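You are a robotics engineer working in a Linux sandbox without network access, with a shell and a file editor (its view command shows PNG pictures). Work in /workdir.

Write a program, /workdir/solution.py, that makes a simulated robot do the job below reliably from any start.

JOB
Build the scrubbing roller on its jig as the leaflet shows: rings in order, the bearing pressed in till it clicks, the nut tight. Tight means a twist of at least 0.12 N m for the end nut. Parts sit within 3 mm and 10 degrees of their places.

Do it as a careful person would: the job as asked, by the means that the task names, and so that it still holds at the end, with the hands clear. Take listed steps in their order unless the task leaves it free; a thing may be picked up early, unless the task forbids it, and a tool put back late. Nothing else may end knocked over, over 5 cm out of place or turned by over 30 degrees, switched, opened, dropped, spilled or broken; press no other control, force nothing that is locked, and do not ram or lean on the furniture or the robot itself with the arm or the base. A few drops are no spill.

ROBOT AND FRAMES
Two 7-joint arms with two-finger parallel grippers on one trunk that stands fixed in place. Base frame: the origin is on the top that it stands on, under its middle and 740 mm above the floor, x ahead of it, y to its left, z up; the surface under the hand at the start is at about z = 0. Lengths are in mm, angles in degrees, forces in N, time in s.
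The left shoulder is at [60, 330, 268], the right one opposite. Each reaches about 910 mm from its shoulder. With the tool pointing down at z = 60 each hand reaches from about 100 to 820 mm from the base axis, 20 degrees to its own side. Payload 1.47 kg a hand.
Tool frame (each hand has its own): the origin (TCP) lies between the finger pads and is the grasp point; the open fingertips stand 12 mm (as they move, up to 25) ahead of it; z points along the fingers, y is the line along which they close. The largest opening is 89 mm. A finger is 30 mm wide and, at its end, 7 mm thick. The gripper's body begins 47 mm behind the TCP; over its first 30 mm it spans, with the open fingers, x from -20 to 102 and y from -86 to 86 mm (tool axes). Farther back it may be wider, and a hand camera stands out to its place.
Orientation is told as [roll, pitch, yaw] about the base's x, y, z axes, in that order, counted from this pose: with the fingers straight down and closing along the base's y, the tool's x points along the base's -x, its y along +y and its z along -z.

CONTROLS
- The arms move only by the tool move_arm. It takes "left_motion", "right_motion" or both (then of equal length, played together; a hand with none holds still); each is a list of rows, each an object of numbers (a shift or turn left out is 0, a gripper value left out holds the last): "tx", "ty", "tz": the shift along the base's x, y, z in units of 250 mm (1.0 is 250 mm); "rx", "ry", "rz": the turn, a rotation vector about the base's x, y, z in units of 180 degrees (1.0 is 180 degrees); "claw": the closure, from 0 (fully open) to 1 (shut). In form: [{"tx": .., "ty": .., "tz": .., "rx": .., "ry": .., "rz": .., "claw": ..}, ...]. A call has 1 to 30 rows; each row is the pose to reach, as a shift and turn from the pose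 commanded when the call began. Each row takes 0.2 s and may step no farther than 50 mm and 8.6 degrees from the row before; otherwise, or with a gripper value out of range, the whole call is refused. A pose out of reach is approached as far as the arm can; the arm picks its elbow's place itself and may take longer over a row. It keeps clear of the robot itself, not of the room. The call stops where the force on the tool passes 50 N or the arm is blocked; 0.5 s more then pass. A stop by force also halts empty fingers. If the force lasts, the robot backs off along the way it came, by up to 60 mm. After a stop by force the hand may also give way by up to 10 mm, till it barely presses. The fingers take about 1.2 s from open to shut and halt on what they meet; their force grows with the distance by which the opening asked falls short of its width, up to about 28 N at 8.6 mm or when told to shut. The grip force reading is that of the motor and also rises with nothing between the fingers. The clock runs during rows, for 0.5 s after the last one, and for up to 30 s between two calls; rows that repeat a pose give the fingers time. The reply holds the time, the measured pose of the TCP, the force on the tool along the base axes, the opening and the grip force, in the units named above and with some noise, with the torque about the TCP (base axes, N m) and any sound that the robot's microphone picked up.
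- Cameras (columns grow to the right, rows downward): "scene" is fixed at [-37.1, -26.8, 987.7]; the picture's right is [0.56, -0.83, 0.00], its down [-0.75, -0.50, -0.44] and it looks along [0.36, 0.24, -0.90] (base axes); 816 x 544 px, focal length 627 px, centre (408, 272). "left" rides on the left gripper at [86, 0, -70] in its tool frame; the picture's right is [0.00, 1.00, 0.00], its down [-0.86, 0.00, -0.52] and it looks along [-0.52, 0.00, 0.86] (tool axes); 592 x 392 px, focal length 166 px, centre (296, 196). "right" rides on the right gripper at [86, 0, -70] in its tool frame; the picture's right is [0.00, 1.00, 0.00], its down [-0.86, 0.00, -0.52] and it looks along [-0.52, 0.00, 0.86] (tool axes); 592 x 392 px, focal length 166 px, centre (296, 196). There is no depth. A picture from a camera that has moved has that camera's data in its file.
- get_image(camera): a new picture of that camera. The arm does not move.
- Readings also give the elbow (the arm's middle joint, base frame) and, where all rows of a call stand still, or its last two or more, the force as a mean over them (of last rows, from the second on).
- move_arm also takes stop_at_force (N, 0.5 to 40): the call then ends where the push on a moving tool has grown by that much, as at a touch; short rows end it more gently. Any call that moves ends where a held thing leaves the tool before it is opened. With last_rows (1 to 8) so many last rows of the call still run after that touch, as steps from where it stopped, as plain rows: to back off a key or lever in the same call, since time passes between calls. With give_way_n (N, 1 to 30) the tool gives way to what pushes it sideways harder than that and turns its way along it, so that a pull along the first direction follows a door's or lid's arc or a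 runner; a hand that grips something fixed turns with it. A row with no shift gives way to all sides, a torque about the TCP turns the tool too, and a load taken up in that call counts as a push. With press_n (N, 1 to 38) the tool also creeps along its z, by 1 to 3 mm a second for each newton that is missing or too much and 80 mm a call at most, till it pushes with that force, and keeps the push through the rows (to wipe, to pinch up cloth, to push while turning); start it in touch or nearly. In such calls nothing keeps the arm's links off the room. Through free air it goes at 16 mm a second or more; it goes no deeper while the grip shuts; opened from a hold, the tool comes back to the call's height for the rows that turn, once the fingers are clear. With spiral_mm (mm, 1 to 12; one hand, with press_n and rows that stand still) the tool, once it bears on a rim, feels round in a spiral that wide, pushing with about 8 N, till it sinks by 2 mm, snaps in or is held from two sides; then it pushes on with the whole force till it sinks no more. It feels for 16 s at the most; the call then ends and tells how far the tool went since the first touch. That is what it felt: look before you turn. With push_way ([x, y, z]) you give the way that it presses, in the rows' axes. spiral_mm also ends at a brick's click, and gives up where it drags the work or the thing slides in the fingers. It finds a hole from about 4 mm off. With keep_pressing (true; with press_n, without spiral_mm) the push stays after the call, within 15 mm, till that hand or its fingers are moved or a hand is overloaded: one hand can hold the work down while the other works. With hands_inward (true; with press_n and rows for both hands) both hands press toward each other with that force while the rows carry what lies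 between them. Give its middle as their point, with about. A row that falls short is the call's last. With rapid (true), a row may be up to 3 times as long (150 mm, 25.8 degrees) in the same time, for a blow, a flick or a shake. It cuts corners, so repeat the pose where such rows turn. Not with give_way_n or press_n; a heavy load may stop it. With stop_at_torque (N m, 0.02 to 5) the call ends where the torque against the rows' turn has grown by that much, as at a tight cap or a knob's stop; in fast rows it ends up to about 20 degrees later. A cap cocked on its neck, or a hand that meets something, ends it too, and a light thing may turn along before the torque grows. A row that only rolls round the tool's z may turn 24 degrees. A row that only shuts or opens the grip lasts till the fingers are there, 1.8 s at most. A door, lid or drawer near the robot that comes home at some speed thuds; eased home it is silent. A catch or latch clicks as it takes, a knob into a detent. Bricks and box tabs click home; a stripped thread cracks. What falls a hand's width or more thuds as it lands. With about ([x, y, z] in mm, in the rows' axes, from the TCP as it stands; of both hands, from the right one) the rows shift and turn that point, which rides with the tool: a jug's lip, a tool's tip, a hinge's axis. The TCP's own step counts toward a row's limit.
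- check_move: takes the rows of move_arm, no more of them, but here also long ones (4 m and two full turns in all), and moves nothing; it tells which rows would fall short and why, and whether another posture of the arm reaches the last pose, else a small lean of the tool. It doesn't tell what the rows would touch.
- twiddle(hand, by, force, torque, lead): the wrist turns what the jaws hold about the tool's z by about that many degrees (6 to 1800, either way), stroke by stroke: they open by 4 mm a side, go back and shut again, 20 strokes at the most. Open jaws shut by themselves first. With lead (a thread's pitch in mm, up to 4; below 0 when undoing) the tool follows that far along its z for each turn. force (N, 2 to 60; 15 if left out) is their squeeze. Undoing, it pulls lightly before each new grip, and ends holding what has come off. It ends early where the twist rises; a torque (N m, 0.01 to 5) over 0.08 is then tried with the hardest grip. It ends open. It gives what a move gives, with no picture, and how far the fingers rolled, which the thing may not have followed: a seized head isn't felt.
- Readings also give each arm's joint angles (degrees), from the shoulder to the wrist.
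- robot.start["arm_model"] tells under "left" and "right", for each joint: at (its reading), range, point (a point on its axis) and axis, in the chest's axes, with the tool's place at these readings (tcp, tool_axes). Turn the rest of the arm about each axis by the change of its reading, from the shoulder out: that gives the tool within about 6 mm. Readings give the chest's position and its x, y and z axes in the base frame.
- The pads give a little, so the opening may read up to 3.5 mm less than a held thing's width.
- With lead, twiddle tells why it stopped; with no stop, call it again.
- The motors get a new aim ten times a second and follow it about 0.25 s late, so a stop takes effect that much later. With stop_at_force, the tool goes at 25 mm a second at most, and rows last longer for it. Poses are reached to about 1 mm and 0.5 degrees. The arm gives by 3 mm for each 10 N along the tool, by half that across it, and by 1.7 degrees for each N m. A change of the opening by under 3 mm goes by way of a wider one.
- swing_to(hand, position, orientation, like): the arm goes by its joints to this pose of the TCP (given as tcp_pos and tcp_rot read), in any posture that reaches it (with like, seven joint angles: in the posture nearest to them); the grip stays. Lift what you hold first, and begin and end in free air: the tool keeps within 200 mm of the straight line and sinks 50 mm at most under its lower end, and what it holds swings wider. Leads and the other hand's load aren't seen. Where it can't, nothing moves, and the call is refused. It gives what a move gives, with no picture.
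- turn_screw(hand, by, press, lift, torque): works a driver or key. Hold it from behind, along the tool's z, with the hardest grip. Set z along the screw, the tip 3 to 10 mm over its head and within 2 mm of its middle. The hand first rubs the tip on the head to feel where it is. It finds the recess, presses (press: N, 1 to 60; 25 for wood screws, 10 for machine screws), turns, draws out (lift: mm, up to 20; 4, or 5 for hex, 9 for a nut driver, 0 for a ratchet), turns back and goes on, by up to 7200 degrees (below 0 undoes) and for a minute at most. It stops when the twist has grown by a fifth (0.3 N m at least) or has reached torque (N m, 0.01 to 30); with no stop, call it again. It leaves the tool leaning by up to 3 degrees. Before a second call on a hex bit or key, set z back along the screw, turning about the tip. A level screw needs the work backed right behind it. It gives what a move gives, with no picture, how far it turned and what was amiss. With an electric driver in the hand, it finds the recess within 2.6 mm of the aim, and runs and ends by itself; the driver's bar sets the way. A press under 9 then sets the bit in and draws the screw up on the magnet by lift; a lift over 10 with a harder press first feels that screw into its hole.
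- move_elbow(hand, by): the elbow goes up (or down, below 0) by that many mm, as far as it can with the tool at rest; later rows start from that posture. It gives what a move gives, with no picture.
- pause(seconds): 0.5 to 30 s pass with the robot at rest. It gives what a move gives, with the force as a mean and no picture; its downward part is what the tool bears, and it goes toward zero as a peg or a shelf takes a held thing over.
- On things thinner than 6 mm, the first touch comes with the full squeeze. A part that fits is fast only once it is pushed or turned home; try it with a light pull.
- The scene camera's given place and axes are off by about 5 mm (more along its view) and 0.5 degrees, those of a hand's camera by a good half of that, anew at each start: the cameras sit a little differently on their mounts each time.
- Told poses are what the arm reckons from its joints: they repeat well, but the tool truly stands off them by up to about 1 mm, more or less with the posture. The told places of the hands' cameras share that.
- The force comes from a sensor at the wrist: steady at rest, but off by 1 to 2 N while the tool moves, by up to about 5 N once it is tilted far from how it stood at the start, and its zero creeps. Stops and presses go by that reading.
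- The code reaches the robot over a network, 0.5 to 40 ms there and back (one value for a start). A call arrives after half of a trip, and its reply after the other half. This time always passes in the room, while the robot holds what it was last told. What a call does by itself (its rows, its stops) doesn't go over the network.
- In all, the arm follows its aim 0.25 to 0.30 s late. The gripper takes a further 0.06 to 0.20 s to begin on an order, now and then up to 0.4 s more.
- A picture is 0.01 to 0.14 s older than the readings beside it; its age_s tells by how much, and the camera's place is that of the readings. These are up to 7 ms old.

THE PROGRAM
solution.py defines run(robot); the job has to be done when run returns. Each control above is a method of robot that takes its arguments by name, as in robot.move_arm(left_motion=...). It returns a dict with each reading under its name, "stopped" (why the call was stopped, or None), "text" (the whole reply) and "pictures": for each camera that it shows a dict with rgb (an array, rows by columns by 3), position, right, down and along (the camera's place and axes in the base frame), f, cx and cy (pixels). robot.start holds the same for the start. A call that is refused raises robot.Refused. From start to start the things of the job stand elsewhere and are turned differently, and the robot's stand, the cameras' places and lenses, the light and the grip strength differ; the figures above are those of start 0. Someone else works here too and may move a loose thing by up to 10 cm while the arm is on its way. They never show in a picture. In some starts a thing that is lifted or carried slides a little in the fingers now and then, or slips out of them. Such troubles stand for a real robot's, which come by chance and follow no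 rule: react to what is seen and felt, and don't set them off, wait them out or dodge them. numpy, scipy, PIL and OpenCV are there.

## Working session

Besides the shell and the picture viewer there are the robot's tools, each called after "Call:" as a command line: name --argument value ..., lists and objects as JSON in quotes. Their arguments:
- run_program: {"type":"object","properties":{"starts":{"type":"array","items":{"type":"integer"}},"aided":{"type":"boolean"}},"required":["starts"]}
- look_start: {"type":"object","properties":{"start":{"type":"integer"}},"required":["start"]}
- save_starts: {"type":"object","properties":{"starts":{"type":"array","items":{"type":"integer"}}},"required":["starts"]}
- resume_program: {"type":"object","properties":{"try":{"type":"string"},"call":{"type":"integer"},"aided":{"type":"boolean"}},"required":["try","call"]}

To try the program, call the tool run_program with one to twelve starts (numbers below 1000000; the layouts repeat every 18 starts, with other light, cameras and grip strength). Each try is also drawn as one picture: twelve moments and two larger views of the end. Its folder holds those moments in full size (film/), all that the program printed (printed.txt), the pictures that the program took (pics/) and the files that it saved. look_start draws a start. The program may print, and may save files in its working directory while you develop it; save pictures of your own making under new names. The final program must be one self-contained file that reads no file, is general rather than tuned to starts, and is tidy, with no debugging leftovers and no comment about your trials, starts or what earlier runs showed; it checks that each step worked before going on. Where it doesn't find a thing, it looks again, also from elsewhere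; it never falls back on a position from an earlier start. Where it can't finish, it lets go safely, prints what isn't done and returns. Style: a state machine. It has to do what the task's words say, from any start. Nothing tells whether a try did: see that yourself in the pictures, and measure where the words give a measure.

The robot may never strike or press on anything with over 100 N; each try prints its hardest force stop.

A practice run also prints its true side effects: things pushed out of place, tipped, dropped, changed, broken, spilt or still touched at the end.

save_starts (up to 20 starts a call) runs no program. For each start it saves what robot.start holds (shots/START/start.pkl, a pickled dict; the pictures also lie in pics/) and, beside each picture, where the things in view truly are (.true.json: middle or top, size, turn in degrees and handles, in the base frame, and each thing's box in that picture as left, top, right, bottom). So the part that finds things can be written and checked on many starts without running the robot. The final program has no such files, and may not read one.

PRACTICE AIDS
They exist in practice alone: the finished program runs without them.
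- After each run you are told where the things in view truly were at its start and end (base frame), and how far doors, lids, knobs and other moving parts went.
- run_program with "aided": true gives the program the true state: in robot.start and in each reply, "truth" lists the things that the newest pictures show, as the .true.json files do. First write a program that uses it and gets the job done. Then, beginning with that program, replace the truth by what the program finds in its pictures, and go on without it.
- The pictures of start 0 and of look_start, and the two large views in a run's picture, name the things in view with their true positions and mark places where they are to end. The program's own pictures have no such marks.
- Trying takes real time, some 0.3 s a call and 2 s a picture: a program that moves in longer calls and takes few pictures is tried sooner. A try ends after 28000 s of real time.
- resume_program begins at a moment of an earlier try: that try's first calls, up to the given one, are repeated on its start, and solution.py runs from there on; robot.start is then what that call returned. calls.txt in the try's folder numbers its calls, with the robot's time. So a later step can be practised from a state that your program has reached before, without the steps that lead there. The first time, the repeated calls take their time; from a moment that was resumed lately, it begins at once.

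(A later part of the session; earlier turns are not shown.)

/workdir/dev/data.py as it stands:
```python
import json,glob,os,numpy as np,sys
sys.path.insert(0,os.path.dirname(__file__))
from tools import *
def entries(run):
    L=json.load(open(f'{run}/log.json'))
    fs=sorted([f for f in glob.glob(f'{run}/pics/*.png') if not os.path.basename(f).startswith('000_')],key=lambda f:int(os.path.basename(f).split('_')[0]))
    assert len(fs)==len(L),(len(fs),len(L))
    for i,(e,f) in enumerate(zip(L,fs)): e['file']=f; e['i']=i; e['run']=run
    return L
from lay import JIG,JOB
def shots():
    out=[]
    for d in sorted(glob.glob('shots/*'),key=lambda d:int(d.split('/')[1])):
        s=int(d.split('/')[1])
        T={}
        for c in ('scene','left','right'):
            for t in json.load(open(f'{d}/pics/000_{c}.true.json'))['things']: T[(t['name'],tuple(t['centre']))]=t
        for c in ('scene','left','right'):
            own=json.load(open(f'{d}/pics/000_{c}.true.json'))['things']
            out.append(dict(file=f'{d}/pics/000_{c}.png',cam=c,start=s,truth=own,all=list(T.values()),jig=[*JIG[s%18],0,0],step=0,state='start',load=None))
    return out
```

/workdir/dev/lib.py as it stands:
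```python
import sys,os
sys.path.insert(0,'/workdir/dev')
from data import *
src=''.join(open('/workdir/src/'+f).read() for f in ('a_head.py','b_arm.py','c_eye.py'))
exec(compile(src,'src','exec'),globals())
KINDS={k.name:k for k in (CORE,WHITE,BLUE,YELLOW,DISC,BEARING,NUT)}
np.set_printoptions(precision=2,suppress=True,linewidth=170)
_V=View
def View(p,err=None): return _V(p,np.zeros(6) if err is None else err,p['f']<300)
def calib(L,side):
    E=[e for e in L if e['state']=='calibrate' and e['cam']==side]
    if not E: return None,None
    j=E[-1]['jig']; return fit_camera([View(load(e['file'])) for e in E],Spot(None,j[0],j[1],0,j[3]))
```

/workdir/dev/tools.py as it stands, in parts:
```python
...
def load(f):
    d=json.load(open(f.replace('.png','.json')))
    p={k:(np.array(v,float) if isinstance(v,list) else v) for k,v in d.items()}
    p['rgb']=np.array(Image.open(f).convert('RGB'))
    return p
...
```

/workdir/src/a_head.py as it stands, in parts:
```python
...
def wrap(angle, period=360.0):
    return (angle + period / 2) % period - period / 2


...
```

View /workdir/v/bad.png

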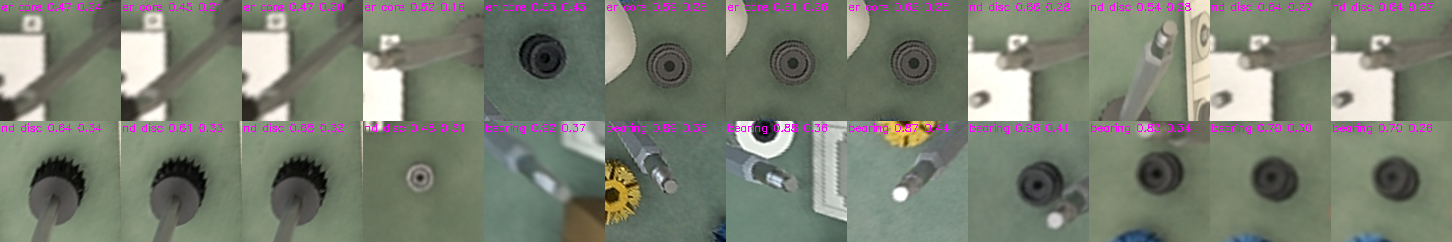

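```bash
cd /workdir; cat > dev/x.py <<'E'
import sys; sys.path.insert(0,'dev')
from lib import *
for run in ['runs/018_start7','runs/019_start21','runs/019_start29','runs/019_start18']:
    L=entries(run); print(run,np.round(L[-1]['jig'],1))
    for e in L:
        if e['state']=='check' and e['step'] in(0,1,4,8,9,10,11):
            T=sorted([t for t in e['truth'] if t['name'] in KINDS and math.dist(t['centre'][:2],e['jig'][:2])<9],key=lambda t:t['foot_top_z'][0])
            print('  ',e['step'],[(t['name'][:2],int(wrap(t['yaw']-30,60)),t['tilt']) for t in T])
E
python dev/x.py; cat start0/pics/000_scene.json | head -c 600; echo; ls start0 start0/pics; python -c "
import json;d=json.load(open('shots/0/pics/000_scene.true.json'));print(d.keys()); print(d['things'][0]); print({k:v for k,v in d.items() if k!='things'})" | cut -c1-1200
```

```text
runs/018_start7 [350.4 200.5   0.    0. ]
   0 [('ro', 0, 0)]
   1 [('ro', 0, 0), ('cl', -1, 0)]
   4 [('ro', 0, 0), ('cl', 0, 0), ('bl', 1, 0), ('ye', 0, 0), ('bl', 4, 0)]
   8 [('ro', 0, 0), ('cl', 0, 0), ('bl', 1, 0), ('ye', 0, 0), ('bl', 4, 0), ('bl', 0, 0), ('ye', -1, 0), ('bl', 2, 0), ('cl', 0, 0)]
   9 [('ro', 0, 0), ('cl', 0, 0), ('bl', 1, 0), ('ye', 0, 0), ('bl', 4, 0), ('bl', 0, 0), ('ye', -1, 0), ('bl', 2, 0), ('cl', 0, 0), ('en', 1, 2)]
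   10 [('ro', 0, 0), ('cl', 0, 0), ('bl', 1, 0), ('ye', 0, 0), ('bl', 4, 0), ('bl', 0, 0), ('ye', -1, 0), ('bl', 2, 0), ('cl', 0, 0), ('en', 0, 0), ('ro', 14, 0)]
   11 [('ro', -3, 0), ('cl', -3, 0), ('bl', -2, 0), ('ye', -2, 0), ('bl', 1, 0), ('bl', -3, 0), ('ye', -4, 0), ('bl', -1, 0), ('cl', -3, 0), ('en', -3, 1), ('ro', 11, 1), ('en', 2, 0)]
runs/019_start21 [299.8  50.6   0.    0.3]
   0 [('ro', 0, 0)]
   1 [('ro', 0, 0), ('cl', -3, 0)]
   4 [('ro', 0, 0), ('cl', -3, 0), ('bl', 0, 0), ('ye', 0, 0), ('bl', 2, 0)]
   8 [('ro', 0, 0), ('cl', -3, 0), ('bl', 0, 0), ('ye', -1, 0), ('bl', -1, 0), ('bl', -1, 0), ('ye', -1, 0), ('bl', 1, 0), ('cl', -1, 0)]
   9 [('ro', 0, 0), ('cl', -3, 0), ('bl', 0, 0), ('ye', -1, 0), ('bl', -1, 0), ('bl', -1, 0), ('ye', -1, 0), ('bl', 1, 0), ('cl', -1, 0), ('en', -6, 0)]
   10 [('ro', 0, 0), ('cl', -3, 0), ('bl', 0, 0), ('ye', -1, 0), ('bl', -1, 0), ('bl', -1, 0), ('ye', -1, 0), ('bl', 1, 0), ('cl', -1, 0), ('en', -6, 0), ('ro', -11, 0)]
   11 [('ro', -5, 0), ('cl', -7, 0), ('bl', -4, 0), ('ye', -5, 0), ('bl', -5, 0), ('bl', -5, 0), ('ye', -5, 0), ('bl', -5, 0), ('cl', -6, 0), ('en', -4, 1), ('ro', -10, 1), ('en', 19, 0)]
runs/019_start29 [ 348.8 -300.7    0.     0.2]
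   0 [('ro', 1, 0)]
   1 [('ro', 1, 0), ('cl', 3, 0)]
   4 [('ro', 1, 0), ('cl', 3, 0), ('bl', 1, 0), ('ye', -4, 0), ('bl', 1, 0)]
   8 [('ro', 1, 0), ('cl', 3, 0), ('bl', 1, 0), ('ye', -4, 0), ('bl', 1, 0), ('bl', 2, 0), ('ye', 0, 0), ('bl', 1, 0), ('cl', 0, 0)]
   9 [('ro', 0, 0), ('cl', 2, 0), ('bl', 1, 0), ('ye', -5, 0), ('bl', 1, 0), ('bl', 2, 0), ('ye', 0, 0), ('bl', 1, 0), ('cl', 0, 0), ('en', -4, 0)]
   10 [('ro', 0, 0), ('cl', 2, 0), ('bl', 1, 0), ('ye', -5, 0), ('bl', 1, 0), ('bl', 2, 0), ('ye', 0, 0), ('bl', 1, 0), ('cl', 0, 0), ('en', -3, 0), ('ro', -12, 0)]
   11 [('ro', -3, 0), ('cl', -1, 0), ('bl', -3, 0), ('ye', -8, 0), ('bl', -3, 0), ('bl', -2, 0), ('ye', -4, 0), ('bl', -3, 0), ('cl', -3, 0), ('en', -6, 1), ('ro', -15, 1), ('en', 20, 0)]
runs/019_start18 [350.8 199.7   0.    0.1]
   0 [('ro', 0, 0)]
   1 [('ro', 0, 0), ('cl', -2, 0)]
   4 [('ro', 0, 0), ('cl', -2, 0), ('bl', -2, 0), ('ye', 2, 0), ('bl', 0, 0)]
   8 [('ro', 0, 0), ('cl', -2, 0), ('bl', -2, 0), ('ye', 2, 0), ('bl', 1, 0), ('bl', 1, 0), ('ye', 1, 0), ('bl', -1, 0), ('cl', -3, 0)]
   9 [('ro', 0, 0), ('cl', -3, 0), ('bl', -3, 0), ('ye', 2, 0), ('bl', 1, 0), ('bl', 1, 0), ('ye', 1, 0), ('bl', -1, 0), ('cl', -4, 0), ('en', -6, 0)]
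   10 [('ro', 0, 0), ('cl', -3, 0), ('bl', -3, 0), ('ye', 2, 0), ('bl', 1, 0), ('bl', 1, 0), ('ye', 1, 0), ('bl', -1, 0), ('cl', -4, 0), ('en', -5, 0), ('ro', -14, 0)]
   11 [('ro', -3, 0), ('cl', -5, 0), ('bl', -5, 0), ('ye', -1, 0), ('bl', -2, 0), ('bl', -2, 0), ('ye', -2, 0), ('bl', -3, 0), ('cl', -6, 0), ('en', -6, 1), ('ro', -15, 1), ('en', -11, 0)]
{"position": [-37.1, -26.8, 987.7], "right": [0.5573, -0.8303, 0.0], "down": [-0.7468, -0.5013, -0.4371], "along": [0.3629, 0.2436, -0.8994], "f": 627.0, "cx": 408.0, "cy": 272.0, "age_s": 0.07}
start0:
pics

start0/pics:
000_left.json
000_left.png
000_right.json
000_right.png
000_scene.json
000_scene.png
dict_keys(['time_s', 'things'])
{'name': 'roller core', 'centre': [395.0, 89.0, 94.0], 'size': [54.0, 54.0, 188.0], 'yaw': 165.0, 'tilt': 0, 'foot_top_z': [0.0, 188.0], 'box': [478, 250, 513, 318]}
{'time_s': 0.0}
```

```bash
cd /workdir && cat build.sh && wc -l src/*.py && cat src/a_head.py src/b_arm.py
```

```text
#!/bin/sh
cd /workdir
python - "$1" <<'P'
import sys
fs=['a_head','b_arm','c_eye','d_job']+(['z_dev'] if sys.argv[1]=='dev' else [])
open('solution.py','w').write('\n\n\n'.join(open(f'src/{f}.py').read().strip('\n') for f in fs)+'\n')
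P
python -m py_compile solution.py && wc -l solution.py
   95 src/a_head.py
  229 src/b_arm.py
  372 src/c_eye.py
   27 src/c_truth.py
  517 src/d_job.py
   42 src/z_dev.py
 1282 total
"""Builds the scrubbing roller on its jig.

The core goes on the jig's peg; eight rings, the end disc and the bearing go on
the core; the bearing is pressed till it clicks and the end nut is turned tight.
Lengths are in mm and angles in degrees, in the base frame unless said otherwise.
"""
import contextlib
import functools
import itertools
import math
from typing import NamedTuple

import cv2
import numpy as np
from scipy import ndimage, optimize
from scipy.spatial.transform import Rotation


# ---------------------------------------------------------------- the parts

class Kind(NamedTuple):
    name: str
    radius: float
    height: float
    width: float  # between the jaws
    hold: float   # height of the TCP over the part's foot


CORE = Kind("roller core", 27.0, 188.0, 14.0, 155.0)
WHITE = Kind("climbing ring", 29.0, 16.0, 57.5, 23.0)
BLUE = Kind("blue brush ring", 28.5, 18.0, 56.5, 23.0)
YELLOW = Kind("yellow brush ring", 28.5, 18.0, 56.5, 23.0)
DISC = Kind("end disc", 22.5, 16.0, 44.0, 24.5)
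BEARING = Kind("roller bearing", 13.0, 8.0, 26.0, 26.0)
NUT = Kind("end nut", 14.0, 15.0, 27.0, 26.0)
RINGS = (WHITE, BLUE, YELLOW)

# The round edges (radius, height over the foot) by which each part is measured.
CIRCLES = {CORE: ((24.0, 20.0),),
           WHITE: ((13.6, 16.0), (29.0, 16.0)),
           BLUE: ((15.6, 18.0),),
           YELLOW: ((15.6, 18.0),),
           DISC: ((5.4, 10.5), (13.9, 16.0), (17.6, 16.0), (22.3, 8.0)),
           BEARING: ((5.2, 8.0), (7.4, 8.0), (10.8, 8.0), (13.0, 8.0)),
           NUT: ((4.0, 15.0), (6.0, 15.0), (13.4, 15.0))}

# The least likeness by colour and by edges at which a patch in a far picture counts as a part.
LEAST_LIKENESS = {CORE: (0.5, 0.25), WHITE: (0.5, 0.25), BLUE: (0.5, 0.15), YELLOW: (0.5, 0.25),
                  DISC: (0.5, 0.29), BEARING: (0.86, 0.22), NUT: (0.5, 0.2)}

# The leaflet's order, with the height at which each part's foot ends.
STEPS = ((CORE, 14.0), (WHITE, 34.0), (BLUE, 50.0), (YELLOW, 68.0), (BLUE, 86.0),
         (BLUE, 104.0), (YELLOW, 122.0), (BLUE, 140.0), (WHITE, 158.0),
         (DISC, 174.0), (BEARING, 184.5), (NUT, 194.0))

PLATE_HALF, PLATE_TOP, PEG_TOP = 45.0, 14.0, 28.0
GEAR_HEIGHT = 20.0
HEX_END, SHAFT_TIP = 178.5, 202.0  # of the core on the jig
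LOWEST_HOLD = 136.0  # of a held ring's foot; any lower, and the shaft would meet the palm
NUT_PITCH, NUT_TORQUE = 1.25, 0.2
KIT_RADIUS = 540.0  # what lies farther from the jig belongs to other work

FULL_GAP = 88.8
TRAVEL_Z = 258.0
TOOL_DOWN = np.diag([-1.0, 1.0, -1.0])
MAX_TRIES, MAX_STATES = 8, 80  # for one part
LOOKOUTS = ((480, -20), (330, -50), (480, -55), (330, 20), (480, 25), (330, 60))  # distance, azimuth


class Setback(Exception):
    """A step went wrong in a way that another try may mend."""


class Spot(NamedTuple):
    """Where a part is: its foot's middle, and the angle of a corner of its hexagon."""
    kind: Kind
    x: float
    y: float
    z: float = 0.0
    angle: float = 0.0

    @property
    def xy(self):
        return np.array([self.x, self.y])


def wrap(angle, period=360.0):
    return (angle + period / 2) % period - period / 2


def heading(angle):
    angle = np.radians(angle)
    return np.stack([np.cos(angle), np.sin(angle)], axis=-1)


# ---------------------------------------------------------------- moving

class Pose(NamedTuple):
    """A tool pose. Yaw is not wrapped; a lean above 0 lowers the camera's side."""
    x: float
    y: float
    z: float
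    yaw: float
    lean: float = 0.0

    @property
    def xy(self):
        return np.array([self.x, self.y])

    @property
    def xyz(self):
        return np.array([self.x, self.y, self.z])

    @property
    def axes(self):
        tilt = Rotation.from_euler("yz", [-self.lean, self.yaw], degrees=True)
        return tilt.as_matrix() @ TOOL_DOWN

    def at(self, **changes):
        return self._replace(**changes)

    def raised(self, by):
        return self._replace(z=self.z + by)


class Arm:
    """One arm with its gripper, moved by absolute poses."""

    def __init__(self, robot, side):
        self.robot, self.side = robot, side
        self.sign = 1 if side == "left" else -1
        shoulder = np.add(robot.start["arm_model"][side]["point"][0], robot.start["chest position"])
        self.shoulder = shoulder[:2]
        self.reply = robot.start
        self.load = None
        self.sounds = []
        self.camera_error = np.zeros(6)
        self.resync()

    def read(self, name):
        return self.reply[f"{self.side}_{name}"]

    @property
    def gap(self):
        return self.read("finger_gap")

    def measured(self):
        turn = Rotation.from_euler("xyz", self.read("tcp_rot"), degrees=True)
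        return np.array(self.read("tcp_pos"), float), turn.as_matrix() @ TOOL_DOWN

    def resync(self):
        """Takes the measured pose for the commanded one, from which rows count."""
        self.aim, self.aim_axes = self.measured()
        self.aim_readings = 1
        _, pitch, yaw = self.read("tcp_rot")
        rough = self.azimuth(self.aim) - 180 + self.sign * self.read("joint angles")[6]
        self.pose = Pose(*self.aim, rough + wrap(yaw - rough), -pitch)

    def azimuth(self, point):
        return math.degrees(math.atan2(point[1] - self.shoulder[1], point[0] - self.shoulder[0]))

    def distance(self, point):
        return math.dist(point[:2], self.shoulder)

    def polar(self, distance, azimuth, z):
        """The pose at this place round the shoulder, with the last joint at its middle."""
        return Pose(*(self.shoulder + distance * heading(azimuth)), z, azimuth - 180)

    def route(self, goals, step=45.0, turn=8.0):
        """Poses through the goals, on arcs round the shoulder."""
        path = []
        for a, b in zip((self.pose, *goals), goals):
            first, last = (np.array([self.distance(p), self.azimuth(p), *p[2:]]) for p in (a, b))
            change = last - first
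            arc = max(first[0], last[0]) * math.radians(change[1])
            count = math.ceil(max(math.hypot(change[0], arc, change[2]) / step,
                                  math.hypot(*change[3:]) / turn, 1))
            for k in range(1, count + 1):
                distance, azimuth, *rest = first + change * k / count
                path.append(Pose(*(self.shoulder + distance * heading(azimuth)), *rest))
        return path

    def rows(self, path, wound=False):
        """The path as rows. Wound rows count a turn on past 180 degrees, as check_move wants it."""
        rows, last = [], np.zeros(3)
        for pose in path:
            shift = (pose.xyz - self.aim) / 250
            turn = Rotation.from_matrix(pose.axes @ self.aim_axes.T).as_rotvec() / math.pi
            if wound and math.dist(turn, last) > 1:
                turn *= 1 - 2 / np.linalg.norm(turn)
            rows.append(dict(zip(("tx", "ty", "tz", "rx", "ry", "rz"), map(float, (*shift, *turn)))))
            last = turn
        return rows

    def can(self, *goals):
        routes = (self.route(goals, step, 0.25 * step) for step in (100, 160, 250, 400))
        path = next((path for path in routes if len(path) <= 30), goals)
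        reply = self.robot.check_move(**{f"{self.side}_motion": self.rows(path, wound=True)})
        return "fall short" not in reply["text"]

    def call(self, control, **arguments):
        self.reply = control(**arguments)
        self.sounds += [line for line in self.reply["text"].splitlines() if line.startswith("heard")]

    def play(self, path, **options):
        """Runs a path in one call; tells whether its end was reached."""
        self.call(self.robot.move_arm, **{f"{self.side}_motion": self.rows(path)}, **options)
        goal = path[-1]
        xyz, axes = self.measured()
        error = Rotation.from_matrix(axes @ goal.axes.T)
        reached = (not self.reply["stopped"] and "press_n" not in options
                   and math.dist(xyz, goal.xyz) < 3.0 and error.magnitude() < 0.03)
        if reached:
            # Each arrival scatters a little; the running mean finds the commanded pose.
            self.aim_readings = min(self.aim_readings + 1, 8)
            self.aim = goal.xyz + (xyz - goal.xyz) / self.aim_readings
            self.aim_axes = Rotation.from_rotvec(error.as_rotvec() / self.aim_readings).as_matrix() @ goal.axes
            self.pose = goal
        else:
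            self.resync()
        self.check_load()
        return reached

    def follow(self, goal, step, **options):
        path = self.route([goal], step)
        return all(self.play(path[k:k + 28], **options) for k in range(0, len(path), 28))

    def go(self, goal, step=45.0):
        """Moves through free air."""
        if not self.follow(goal, step) and (self.reply["stopped"] or not self.follow(goal, step)):
            raise Setback(f"the {self.side} arm did not get where it was sent")

    def feel(self, goal, step=5.0, force=4.0):
        """Moves slowly and stops at a touch; tells whether the goal was reached."""
        return self.follow(goal, step, stop_at_force=force)

    def press(self, force, by=0.0, turn=2.0, **options):
        """Presses down with this force while the hand turns by that much, at most 30 steps of turn."""
        self.play(self.route([self.pose.at(yaw=self.pose.yaw + by)], turn=turn), press_n=force, **options)

    def grip(self, gap):
        self.call(self.robot.move_arm, **{f"{self.side}_motion": [{"claw": max(1 - gap / FULL_GAP, 0.0)}]})

    def release(self, gap):
        self.load = None
        self.grip(gap)

    def check_load(self):
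        if self.load is None:
            return
        if "left the tool" in (self.reply["stopped"] or "") or self.gap < self.load.width - 5:
            kind, self.load = self.load, None
            raise Setback(f"the {kind.name} slipped out of the hand")

    def rise(self):
        if self.pose.z < TRAVEL_Z - 5:
            self.go(self.pose.at(z=TRAVEL_Z))

    def park(self):
        rest = self.polar(330, 70 * self.sign, 330)
        if math.dist(self.pose.xyz, rest.xyz) > 10:
            self.rise()
            self.go(rest)

    def look(self):
        picture = self.robot.get_image(camera=self.side)["pictures"][self.side]
        return View(picture, self.camera_error, on_hand=True)


# ---------------------------------------------------------------- keeping clear

def finger_reach(gap):
    """How far the fingertips stand ahead of the TCP."""
    return 25.0 - 13.0 * ((gap - 14.0) / 75.0) ** 2


def open_gap(kind):
    return 44.0 if kind is CORE else kind.width + 22.0


@functools.lru_cache
def hand_points(gap):
    """Points that fill the hand, in the tool frame."""
    half = gap / 2
    boxes = (((-15, 15), (half, half + 8), (-12, finger_reach(gap))),  # finger
             ((-15, 15), (half, half + 22), (-30, -12)),               # knuckle
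             ((-15, 15), (40, 60 + 0.3 * gap), (-77, -30)),            # linkage
             ((-24, 24), (0, 52), (-80, -47)),                         # palm
             ((-40, 40), (0, 52), (-150, -80)),                        # body
             ((-58, -40), (0, 18), (-125, -80)),                       # plug
             ((24, 105), (0, 14), (-100, -56)),                        # camera
             ((-50, 50), (0, 50), (-230, -150)))                       # wrist
    points = np.array([point for box in boxes for point in itertools.product(
        *(np.linspace(low, high, math.ceil((high - low) / 18) + 1) for low, high in box))])
    return np.vstack([points, points * [1, -1, 1]])


def clearance(points, posts, walls):
    """The least distance of the points from the walls and from upright posts (x, y, radius, top)."""
    posts = np.array(posts)
    sideways = np.linalg.norm(points[:, None, :2] - posts[:, :2], axis=2) - posts[:, 2]
    from_posts = np.maximum(sideways, points[:, 2:] - posts[:, 3]).min()
    return min(from_posts, walls.distance(points).min())


def grasp_pose(spot, yaw, lean):
    """The pose that takes a part. A leaning hand takes it near the pads' lower corner."""
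    kind = spot.kind
    if kind is CORE or not lean:
        return Pose(spot.x, spot.y, spot.z + kind.hold, yaw, lean)
    reach = finger_reach(kind.width)
    axes = Pose(0, 0, 0, yaw, lean).axes
    corner = axes @ [math.copysign(15.0, lean), 0, reach]
    contact = axes @ [math.copysign(7.0, lean), 0, reach - 4]
    return Pose(*(spot.xy - contact[:2]), spot.z + kind.hold - reach - corner[2], yaw, lean)


def overreach(arm, pose):
    """How far the wrist would be outside the ring round its shoulder, or too near the other shoulder."""
    wrist = pose.xyz - 250 * pose.axes[:, 2]
    distance = arm.distance(wrist)
    return max(205 - distance, distance - 660, 190 - arm.distance(wrist * [1, -1, 1]), 0)
```

```bash
cd /workdir && cat src/c_eye.py
```

```text
# ---------------------------------------------------------------- seeing

class View:
    """A picture and the pose of its camera, mended by the camera's known error."""

    def __init__(self, picture, error, on_hand):
        self.rgb = np.asarray(picture["rgb"], np.float32)
        self.on_hand = on_hand
        self.focal = picture["f"]
        self.centre = np.array([picture["cx"], picture["cy"]]) - 0.5
        self.told_position = np.array(picture["position"], float)
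        self.told_axes = np.array([picture["right"], picture["down"], picture["along"]], float).T
        self.mend(error)

    def mend(self, error):
        """The error is a shift and a turn (rotation vector) in the camera's own axes."""
        self.position = self.told_position + self.told_axes @ error[:3]
        self.axes = self.told_axes @ Rotation.from_rotvec(error[3:], degrees=True).as_matrix()

    def pixels(self, points):
        local = (points - self.position) @ self.axes
        return self.centre + self.focal * local[..., :2] / np.maximum(local[..., 2:], 1.0)

    def on_level(self, pixels, z):
        """Where the rays of the pixels meet a level plane."""
        rays = np.column_stack([(pixels - self.centre) / self.focal, np.ones(len(pixels))]) @ self.axes.T
        return self.position[:2] + rays[:, :2] * (z - self.position[2]) / rays[:, 2:]

    def azimuth(self, xy):
        return math.degrees(math.atan2(xy[1] - self.position[1], xy[0] - self.position[0]))

    def sample(self, image, points):
        """An image's values at a two-dimensional array of points; 0 outside the picture."""
        return cv2.remap(image, self.pixels(points).astype(np.float32), None, cv2.INTER_LINEAR)

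    def covers(self, points):
        return self.sample(np.ones(self.rgb.shape[:2], np.float32), points)

    def smooth(self):
        return cv2.GaussianBlur(self.rgb, (0, 0), 0.7)

    def colours(self):
        """Masks by colour, judged against the green mat so that light and cast drop out."""
        logs = np.log(self.smooth + 3)
        tint = np.dstack([logs[..., 0] - logs[..., 1], logs[..., 2] - logs[..., 1], logs[..., 1]])
        table = self.sample(tint, level_grid((80, 520), (-700, 700), 8, 0)).reshape(-1, 3)
        green = table[(table[:, 0] < -0.05) & (table[:, 1] < 0.03)]
        red, blue, light = np.moveaxis(tint - (np.median(green, axis=0) if len(green) else 0), 2, 0)
        mat = (np.hypot(red, blue) < 0.08) & (light > -0.75) & (light < 0.4)
        grey = ~mat & (np.abs(red - 0.12) < 0.25) & (np.abs(blue - 0.15) < 0.25)
        masks = {"mat": mat, "grey": grey,
                 "white": grey & (light > 0.25),
                 "dark": (grey & (light < 0.05)) | (light < -1.2),
                 "blue": (red < -0.1) & (blue > 0.3),
                 "yellow": (red < 0.6) & (blue < -0.35),
                 "red": (red > 0.55) & (blue > -0.45)}
        return {name: mask.astype(np.float32) for name, mask in masks.items()}


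def level_grid(xs, ys, step, z):
    x, y = np.meshgrid(np.arange(*xs, step), np.arange(*ys, step), indexing="ij")
    return np.dstack([x, y, np.full(x.shape, z)]).astype(float)


def ring_mean(image, inner, outer, step):
    """At each cell, the image's mean over a ring round it."""
    span = np.arange(-math.ceil(outer / step), math.ceil(outer / step) + 1) * step
    radius = np.hypot(span[:, None], span)
    kernel = ((radius >= inner) & (radius <= outer)).astype(np.float32)
    return cv2.filter2D(image, -1, kernel / kernel.sum(), borderType=cv2.BORDER_CONSTANT)


# ---- edges: each is an array of rows (x, y, z, normal x, normal y) about a thing's foot

def circle(radius, z, count=48):
    normals = heading(np.arange(count) * 360 / count)
    return np.column_stack([radius * normals, np.full(count, z), normals])


def polygon(sides, inradius, z, angle, spread):
    """Points along the sides of a regular polygon whose first side faces this angle."""
    return np.array([[*(inradius * heading(a) + t * heading(a + 90)), z, *heading(a)]
                     for a in angle + np.arange(sides) * 360 / sides for t in spread])


def shaft_lines(view, spot, radius, low, high):
    """The two sides of a length of the upright core, as the camera sees them."""
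    across = heading(view.azimuth(spot.xy) + 90)
    return np.array([[*(side * radius * across), z, *across]
                     for side in (-1, 1) for z in np.linspace(low, high, 14)])


def shaft_corners(view, spot, angle):
    """The corners of the hexagonal shaft that the camera can see."""
    across = heading(view.azimuth(spot.xy) + 90)
    return np.array([[*(8.0 * heading(corner)), z, *across] for corner in angle + np.arange(0, 360, 60)
                     if abs(wrap(corner - view.azimuth(spot.xy))) > 60 for z in np.linspace(90, 160, 15)])


def hex_bore(kind, angle):
    along = np.linspace(-3.2, 3.2, 6)
    return np.vstack([polygon(6, 7.2, kind.height - 1, angle + 30, along),
                      polygon(6, 8.4, kind.height, angle + 30, 1.2 * along)])


def outline(view, spot):
    """The edges of a part that do not depend on how it is turned."""
    edges = [circle(radius, z) for radius, z in CIRCLES[spot.kind]]
    if spot.kind is CORE:
        edges.append(shaft_lines(view, spot, 7.6, 45, 160))
    if spot.kind in RINGS:
        edges.append(circle(7.5, spot.kind.height - 1))
    return np.vstack(edges)


def edge_match(view, edges, places):
    """For each place, how clearly the picture shows these edges there (0 to 1)."""
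    reach = 0.7 * math.dist(view.position, places[0] + edges[:, :3].mean(axis=0)) / view.focal
    points = places[:, None] + edges[:, :3]
    contrasts = []
    for way in (edges[:, 3:], edges[:, :2:-1] * [-1, 1]):
        step = reach * np.column_stack([way, np.zeros(len(way))])
        ahead, behind = view.sample(view.smooth, points + step), view.sample(view.smooth, points - step)
        contrasts.append(np.linalg.norm(ahead - behind, axis=2) / np.sqrt((ahead + behind).sum(axis=2) + 30))
    across = np.maximum(contrasts[0] - contrasts[1], 0)
    return (across / (across + 1.0)).mean(axis=1)


def best_place(view, edges, place, reach):
    """The place within reach, on the same level, at which the edges match best; and the match."""
    for step, span in ((1.0, reach), (0.2, 1.0)):
        places = place + level_grid((-span, span + step / 2), (-span, span + step / 2), step, 0).reshape(-1, 3)
        matches = edge_match(view, edges, places)
        place = places[matches.argmax()]
    return place, matches.max()


def best_angle(view, edges_at, place, angles):
    matches = [edge_match(view, edges_at(angle), place[None])[0] for angle in angles]
    return float(angles[np.argmax(matches)])


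# ---- the jig

def plate_edges(angle, count=17):
    return polygon(4, PLATE_HALF, PLATE_TOP, angle, np.linspace(-41, 41, count))


def find_jig(view):
    """The grey square plate with mat all round it. The angle is that of a flat of its peg."""
    step = 3.0
    grid = level_grid((120, 560), (-620, 620), step, PLATE_TOP)
    plate, mat = (view.sample(view.colours[name], grid) for name in ("grey", "mat"))
    score = ring_mean(plate, 14, 42, step) ** 2 * ring_mean(mat, 64, 80, step)
    found = []
    for _ in range(3):
        place = grid[np.unravel_index(score.argmax(), score.shape)] * [1, 1, 0]
        score[np.linalg.norm(grid[..., :2] - place[:2], axis=2) < 60] = 0
        near = place + level_grid((-8, 9), (-8, 9), 2, 0).reshape(-1, 3)
        angle = max(range(-45, 45, 3), key=lambda a: edge_match(view, plate_edges(a), near).max())
        found.append((*best_place(view, plate_edges(angle), place, 10), angle))
    place, match, angle = max(found, key=lambda item: item[1])
    if match < 0.35:
        return None
    return Spot(None, *place, max(angle, angle + 90, key=lambda a: lug_share([view], Spot(None, *place, a))))


def lugs(jig):
    """The middles of the four lugs that hold the jig down; the peg's corners point to their sides."""
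    return [jig.xy + x * heading(jig.angle) + y * heading(jig.angle + 90) for x in (-27.5, 27.5) for y in (-54.5, 54.5)]


def lug_share(views, jig):
    """How much of the lugs shows where this turn of the jig would have them."""
    points = np.array([[[*(lug + side * heading(jig.angle)), 4.0] for lug in lugs(jig) for side in (-6, -5, 5, 6)]])
    return np.mean([view.sample(view.colours["grey"], points) for view in views])


def plate_edge_pixels(view, jig, reach):
    """Where the picture has the plate's upper edges, and which side each point belongs to."""
    edges = plate_edges(jig.angle, 28)
    outward = np.column_stack([edges[:, 3:], np.zeros(len(edges))])
    offsets = np.arange(-reach - 1, reach + 1.01, 0.1)
    points = (edges[:, :3] + [jig.x, jig.y, 0])[:, None] + offsets[:, None] * outward[:, None]
    profile = view.sample(view.smooth, points).mean(axis=2)
    fall = -ndimage.gaussian_filter1d(profile, 5, axis=1, order=1)[:, 10:-10]
    best = fall.argmax(axis=1)
    good = (best > 0) & (best < fall.shape[1] - 1) & (fall.max(axis=1) > 0.4)
    return view.pixels(points[np.arange(len(edges)), best + 10])[good], np.repeat(np.arange(4), 28)[good]


def fit_camera(views, jig):
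    """A hand camera's error and the jig's place, from views of the plate from several sides."""
    def misfit(values):
        error, xy, angle, glare = values[:6], values[6:8], values[8], values[9]
        parts = [error / [10, 10, 10, 1.5, 1.5, 1.5], [glare]]
        for view, (pixels, sides) in zip(views, seen):
            view.mend(error)
            size = math.dist(view.position, (*xy, PLATE_TOP)) / view.focal
            out = ((view.on_level(pixels, PLATE_TOP) - xy) * heading(angle + 90 * sides)).sum(axis=1)
            parts.append((out - PLATE_HALF) / size - glare)
        return np.concatenate(parts)

    seen = []
    for view in views:
        place, _ = best_place(view, plate_edges(jig.angle), np.array([jig.x, jig.y, 0.0]), 14)
        seen.append(plate_edge_pixels(view, jig._replace(x=place[0], y=place[1]), 3.0))
    values = np.array([0, 0, 0, 0, 0, 0, jig.x, jig.y, jig.angle, 0], float)
    for loss, scale in (("soft_l1", 0.5), ("cauchy", 0.25), ("cauchy", 0.2)):
        values = optimize.least_squares(misfit, values, loss=loss, f_scale=scale).x
        spread = np.median(np.abs(misfit(values)))
        jig = Spot(None, values[6], values[7], 0.0, values[8])
        seen = [plate_edge_pixels(view, jig, 2.0) for view in views]
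    if spread > 0.4 or sum(len(sides) for _, sides in seen) < 150:
        raise Setback("the views of the jig do not agree")
    return values[:6], max(jig, jig._replace(angle=jig.angle + 90), key=lambda spot: lug_share(views, spot))


class Walls:
    """What stands behind the jig (leaflet, cartons), as one block from where the mat ends."""
    STEP, HEIGHT = 4.0, 150.0

    def __init__(self, view, jig):
        grid = level_grid((jig.x + 70, 900), (-1000, 1000), self.STEP, 0)
        self.corner = grid[0, 0, :2]
        unseen_nearby = (view.covers(grid) < 1) & (grid[..., 0] < jig.x + 200)
        taken = ((view.sample(view.colours["mat"], grid) < 0.5) & ~unseen_nearby).astype(np.uint8)
        taken = cv2.morphologyEx(taken, cv2.MORPH_OPEN, cv2.getStructuringElement(cv2.MORPH_ELLIPSE, (21, 21)))
        self.map = self.STEP * (ndimage.distance_transform_edt(1 - taken) - ndimage.distance_transform_edt(taken))

    def distance(self, points):
        cells = (points[:, :2] - self.corner) / self.STEP
        level = ndimage.map_coordinates(self.map, cells.T, order=1, mode="nearest")
        return np.maximum(level + self.STEP * np.maximum(-cells[:, 0], 0), points[:, 2] - self.HEIGHT)


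# ---- the parts

def behind_stack(view, grid, jig, top):
    """The cells of a level grid that the parts on the jig hide from the camera."""
    hidden = np.zeros(grid.shape[:2], bool)
    for z in np.linspace(PLATE_TOP, SHAFT_TIP + 8, 14) if top > PLATE_TOP else ():
        scale = (view.position[2] - grid[0, 0, 2]) / (view.position[2] - z)
        middle = view.position[:2] + scale * (jig.xy - view.position[:2])
        hidden |= np.linalg.norm(grid[..., :2] - middle, axis=2) < scale * (34 if z < top + 15 else 14)
    return hidden


def part_scores(view, jig, top):
    """A level grid, and for each kind how well colour and size at each cell fit it, with mat all round."""
    step = 2.5
    span = (-40, 640), (jig.y - KIT_RADIUS, jig.y + KIT_RADIUS)
    grid = level_grid(*span, step, 11)
    masks = {name: view.sample(mask, grid) for name, mask in view.colours.items()}
    hidden = behind_stack(view, grid, jig, top)
    for name, mask in masks.items():
        mask[hidden] = name == "mat"
    from_jig = np.linalg.norm(grid[..., :2] - jig.xy, axis=2)
    masks["clear"] = np.maximum(masks["mat"], from_jig < 68)

    def share(name, inner, outer, low=0.0, high=1.0):
        return np.clip((ring_mean(masks[name], inner, outer, step) - low) / (high - low), 0, 1)

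    shaft = np.mean([view.sample(view.colours["grey"], level_grid(*span, step, z))
                     for z in range(60, 170, 25)], axis=0)
    shaft = cv2.dilate(shaft, np.ones((3, 3)))
    free = share("clear", 36, 46, 0.1, 0.7)
    scores = {
        BLUE: share("blue", 9, 26) * free,
        YELLOW: share("yellow", 9, 26) * free,
        WHITE: share("white", 17, 26) * share("dark", 0, 11, 0, 0.7) * free,
        NUT: share("red", 6, 12, 0, 0.8) * share("clear", 20, 30, 0.1, 0.6),
        BEARING: share("grey", 5, 12) * share("mat", 17, 26, 0.3, 0.85),
        DISC: share("dark", 7, 20) * share("clear", 26, 33, 0.2, 0.85) * (1 - 0.25 * shaft),
        CORE: share("dark", 10, 26) * share("clear", 33, 43, 0.3, 0.75) * (0.3 + 0.7 * shaft) * (top <= PLATE_TOP),
    }
    if view.on_hand:  # the dark fingers stand in the picture's lower half
        for kind in (DISC, CORE):
            scores[kind] *= view.pixels(grid)[..., 1] < view.centre[1]
    along, across = (np.abs((grid[..., :2] - jig.xy) @ heading(jig.angle + turn)) for turn in (0, 90))
    scores[BEARING] *= (along > PLATE_HALF + 8) | (across > PLATE_HALF + 23)  # or it is a corner or a lug
    scores[WHITE] *= np.maximum(along, across) > PLATE_HALF + 5
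    in_range = ((np.linalg.norm(grid[..., :2] - view.position[:2], axis=2) < 1.25 * view.position[2])
                & (ring_mean(view.covers(grid), 0, 34, step) > 0.97)
                & (from_jig > 40) & (from_jig < KIT_RADIUS) & (np.linalg.norm(grid[..., :2], axis=2) > 70))
    return grid, {kind: score * in_range for kind, score in scores.items()}


def find_parts(view, jig, top):
    """The loose parts that a picture shows: patches of the right colour and size that have the right edges."""
    grid, scores = part_scores(view, jig, top)
    found = []
    for kind, score in scores.items():
        least_score, least_match = LEAST_LIKENESS[kind]
        while score.max() > least_score:
            spot = Spot(kind, *grid[np.unravel_index(score.argmax(), score.shape)][:2])
            _, match = best_place(view, outline(view, spot), np.array(spot[1:4]), 7)
            if match > least_match:
                found.append((score.max() + match, spot))
            score[np.linalg.norm(grid[..., :2] - spot.xy, axis=2) < kind.radius + 12] = 0
    spots = []
    for _, spot in sorted(found, key=lambda item: -item[0]):
        if all(math.dist(spot.xy, other.xy) > max(spot.kind.radius, other.kind.radius) + 8 for other in spots):
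            spots.append(spot)
    return spots


def shows_bare_mat(view, spot):
    points = np.array(spot[1:4]) + circle(0.6 * spot.kind.radius, min(spot.kind.height, GEAR_HEIGHT))[:, :3]
    return view.sample(view.colours["mat"], points[None]).mean() > 0.9


def measure_part(view, spot, reach):
    """The exact place and angle of a part near a spot, from a close picture; None if it is not there."""
    place, match = best_place(view, outline(view, spot), np.array(spot[1:4], float), reach)
    if match < (0.21 if spot.kind is CORE else 0.32):
        return None
    spot = Spot(spot.kind, *place)
    angles = np.arange(0, 60, 1.0)
    if spot.kind in RINGS:
        return spot._replace(angle=best_angle(view, lambda a: hex_bore(spot.kind, a), place, angles))
    if spot.kind is CORE:
        place, _ = best_place(view, shaft_lines(view, spot, 7.6, 90, 160), place, 0)
        return spot._replace(angle=best_angle(view, lambda a: shaft_corners(view, spot, a), place, angles))
    return spot


# ---- what is on the jig

def tip_edges(view, spot):
    """The edges of the core's upper end: the thread and the journal under it."""
    return np.vstack([circle(3.6, CORE.height), shaft_lines(view, spot, 4.0, 180, 187),
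                      shaft_lines(view, spot, 5.0, 168, 178)])


def find_tip(view, peg):
    """Where the tip of the core on the jig is, on its level; the peg's place if it does not show."""
    place, match = best_place(view, tip_edges(view, peg), np.array([*peg.xy, PLATE_TOP]), 2)
    return place[:2] if match > 0.3 else peg.xy


def brush_match(view, kind, places):
    """For each place, how well the ragged far outline of a brush ring there shows in its colour."""
    mask = view.colours["blue" if kind is BLUE else "yellow"]
    far = heading(view.azimuth(places[0]) + np.r_[-75:-14:4, 15:76:4])

    def cover(radii):
        points = np.array([[*(radius * way), kind.height] for radius in radii for way in far])
        return view.sample(mask, places[:, None] + points).mean(axis=1)

    return cover(np.arange(19.0, 26.0)) - cover(np.arange(27.0, 34.0))


def jig_matches(view, kind, peg, seat):
    spot = Spot(kind, *peg.xy)
    edges = tip_edges(view, spot) if kind is CORE else outline(view, spot)
    heights = np.arange(seat - 24, seat + 20 if kind is CORE else SHAFT_TIP + 4, 0.5)
    across = np.append(heading(view.azimuth(peg.xy) + 90), 0)
    axis = np.array([[*peg.xy, z] for z in heights])
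    matches = np.max([edge_match(view, edges, axis + shift * across) for shift in np.arange(-2, 2.1, 0.5)], axis=0)
    if kind in (BLUE, YELLOW):
        matches = 0.7 * matches + 0.5 * brush_match(view, kind, axis)
    return heights, matches


def height_on_jig(view, kind, peg, seat, least_match):
    """The height of the foot of such a part on the jig's axis, at its seat or above; None if there is none."""
    heights, matches = jig_matches(view, kind, peg, seat)
    foot = heights[matches.argmax()]
    return foot if matches.max() > least_match and foot > seat - 9 else None
```

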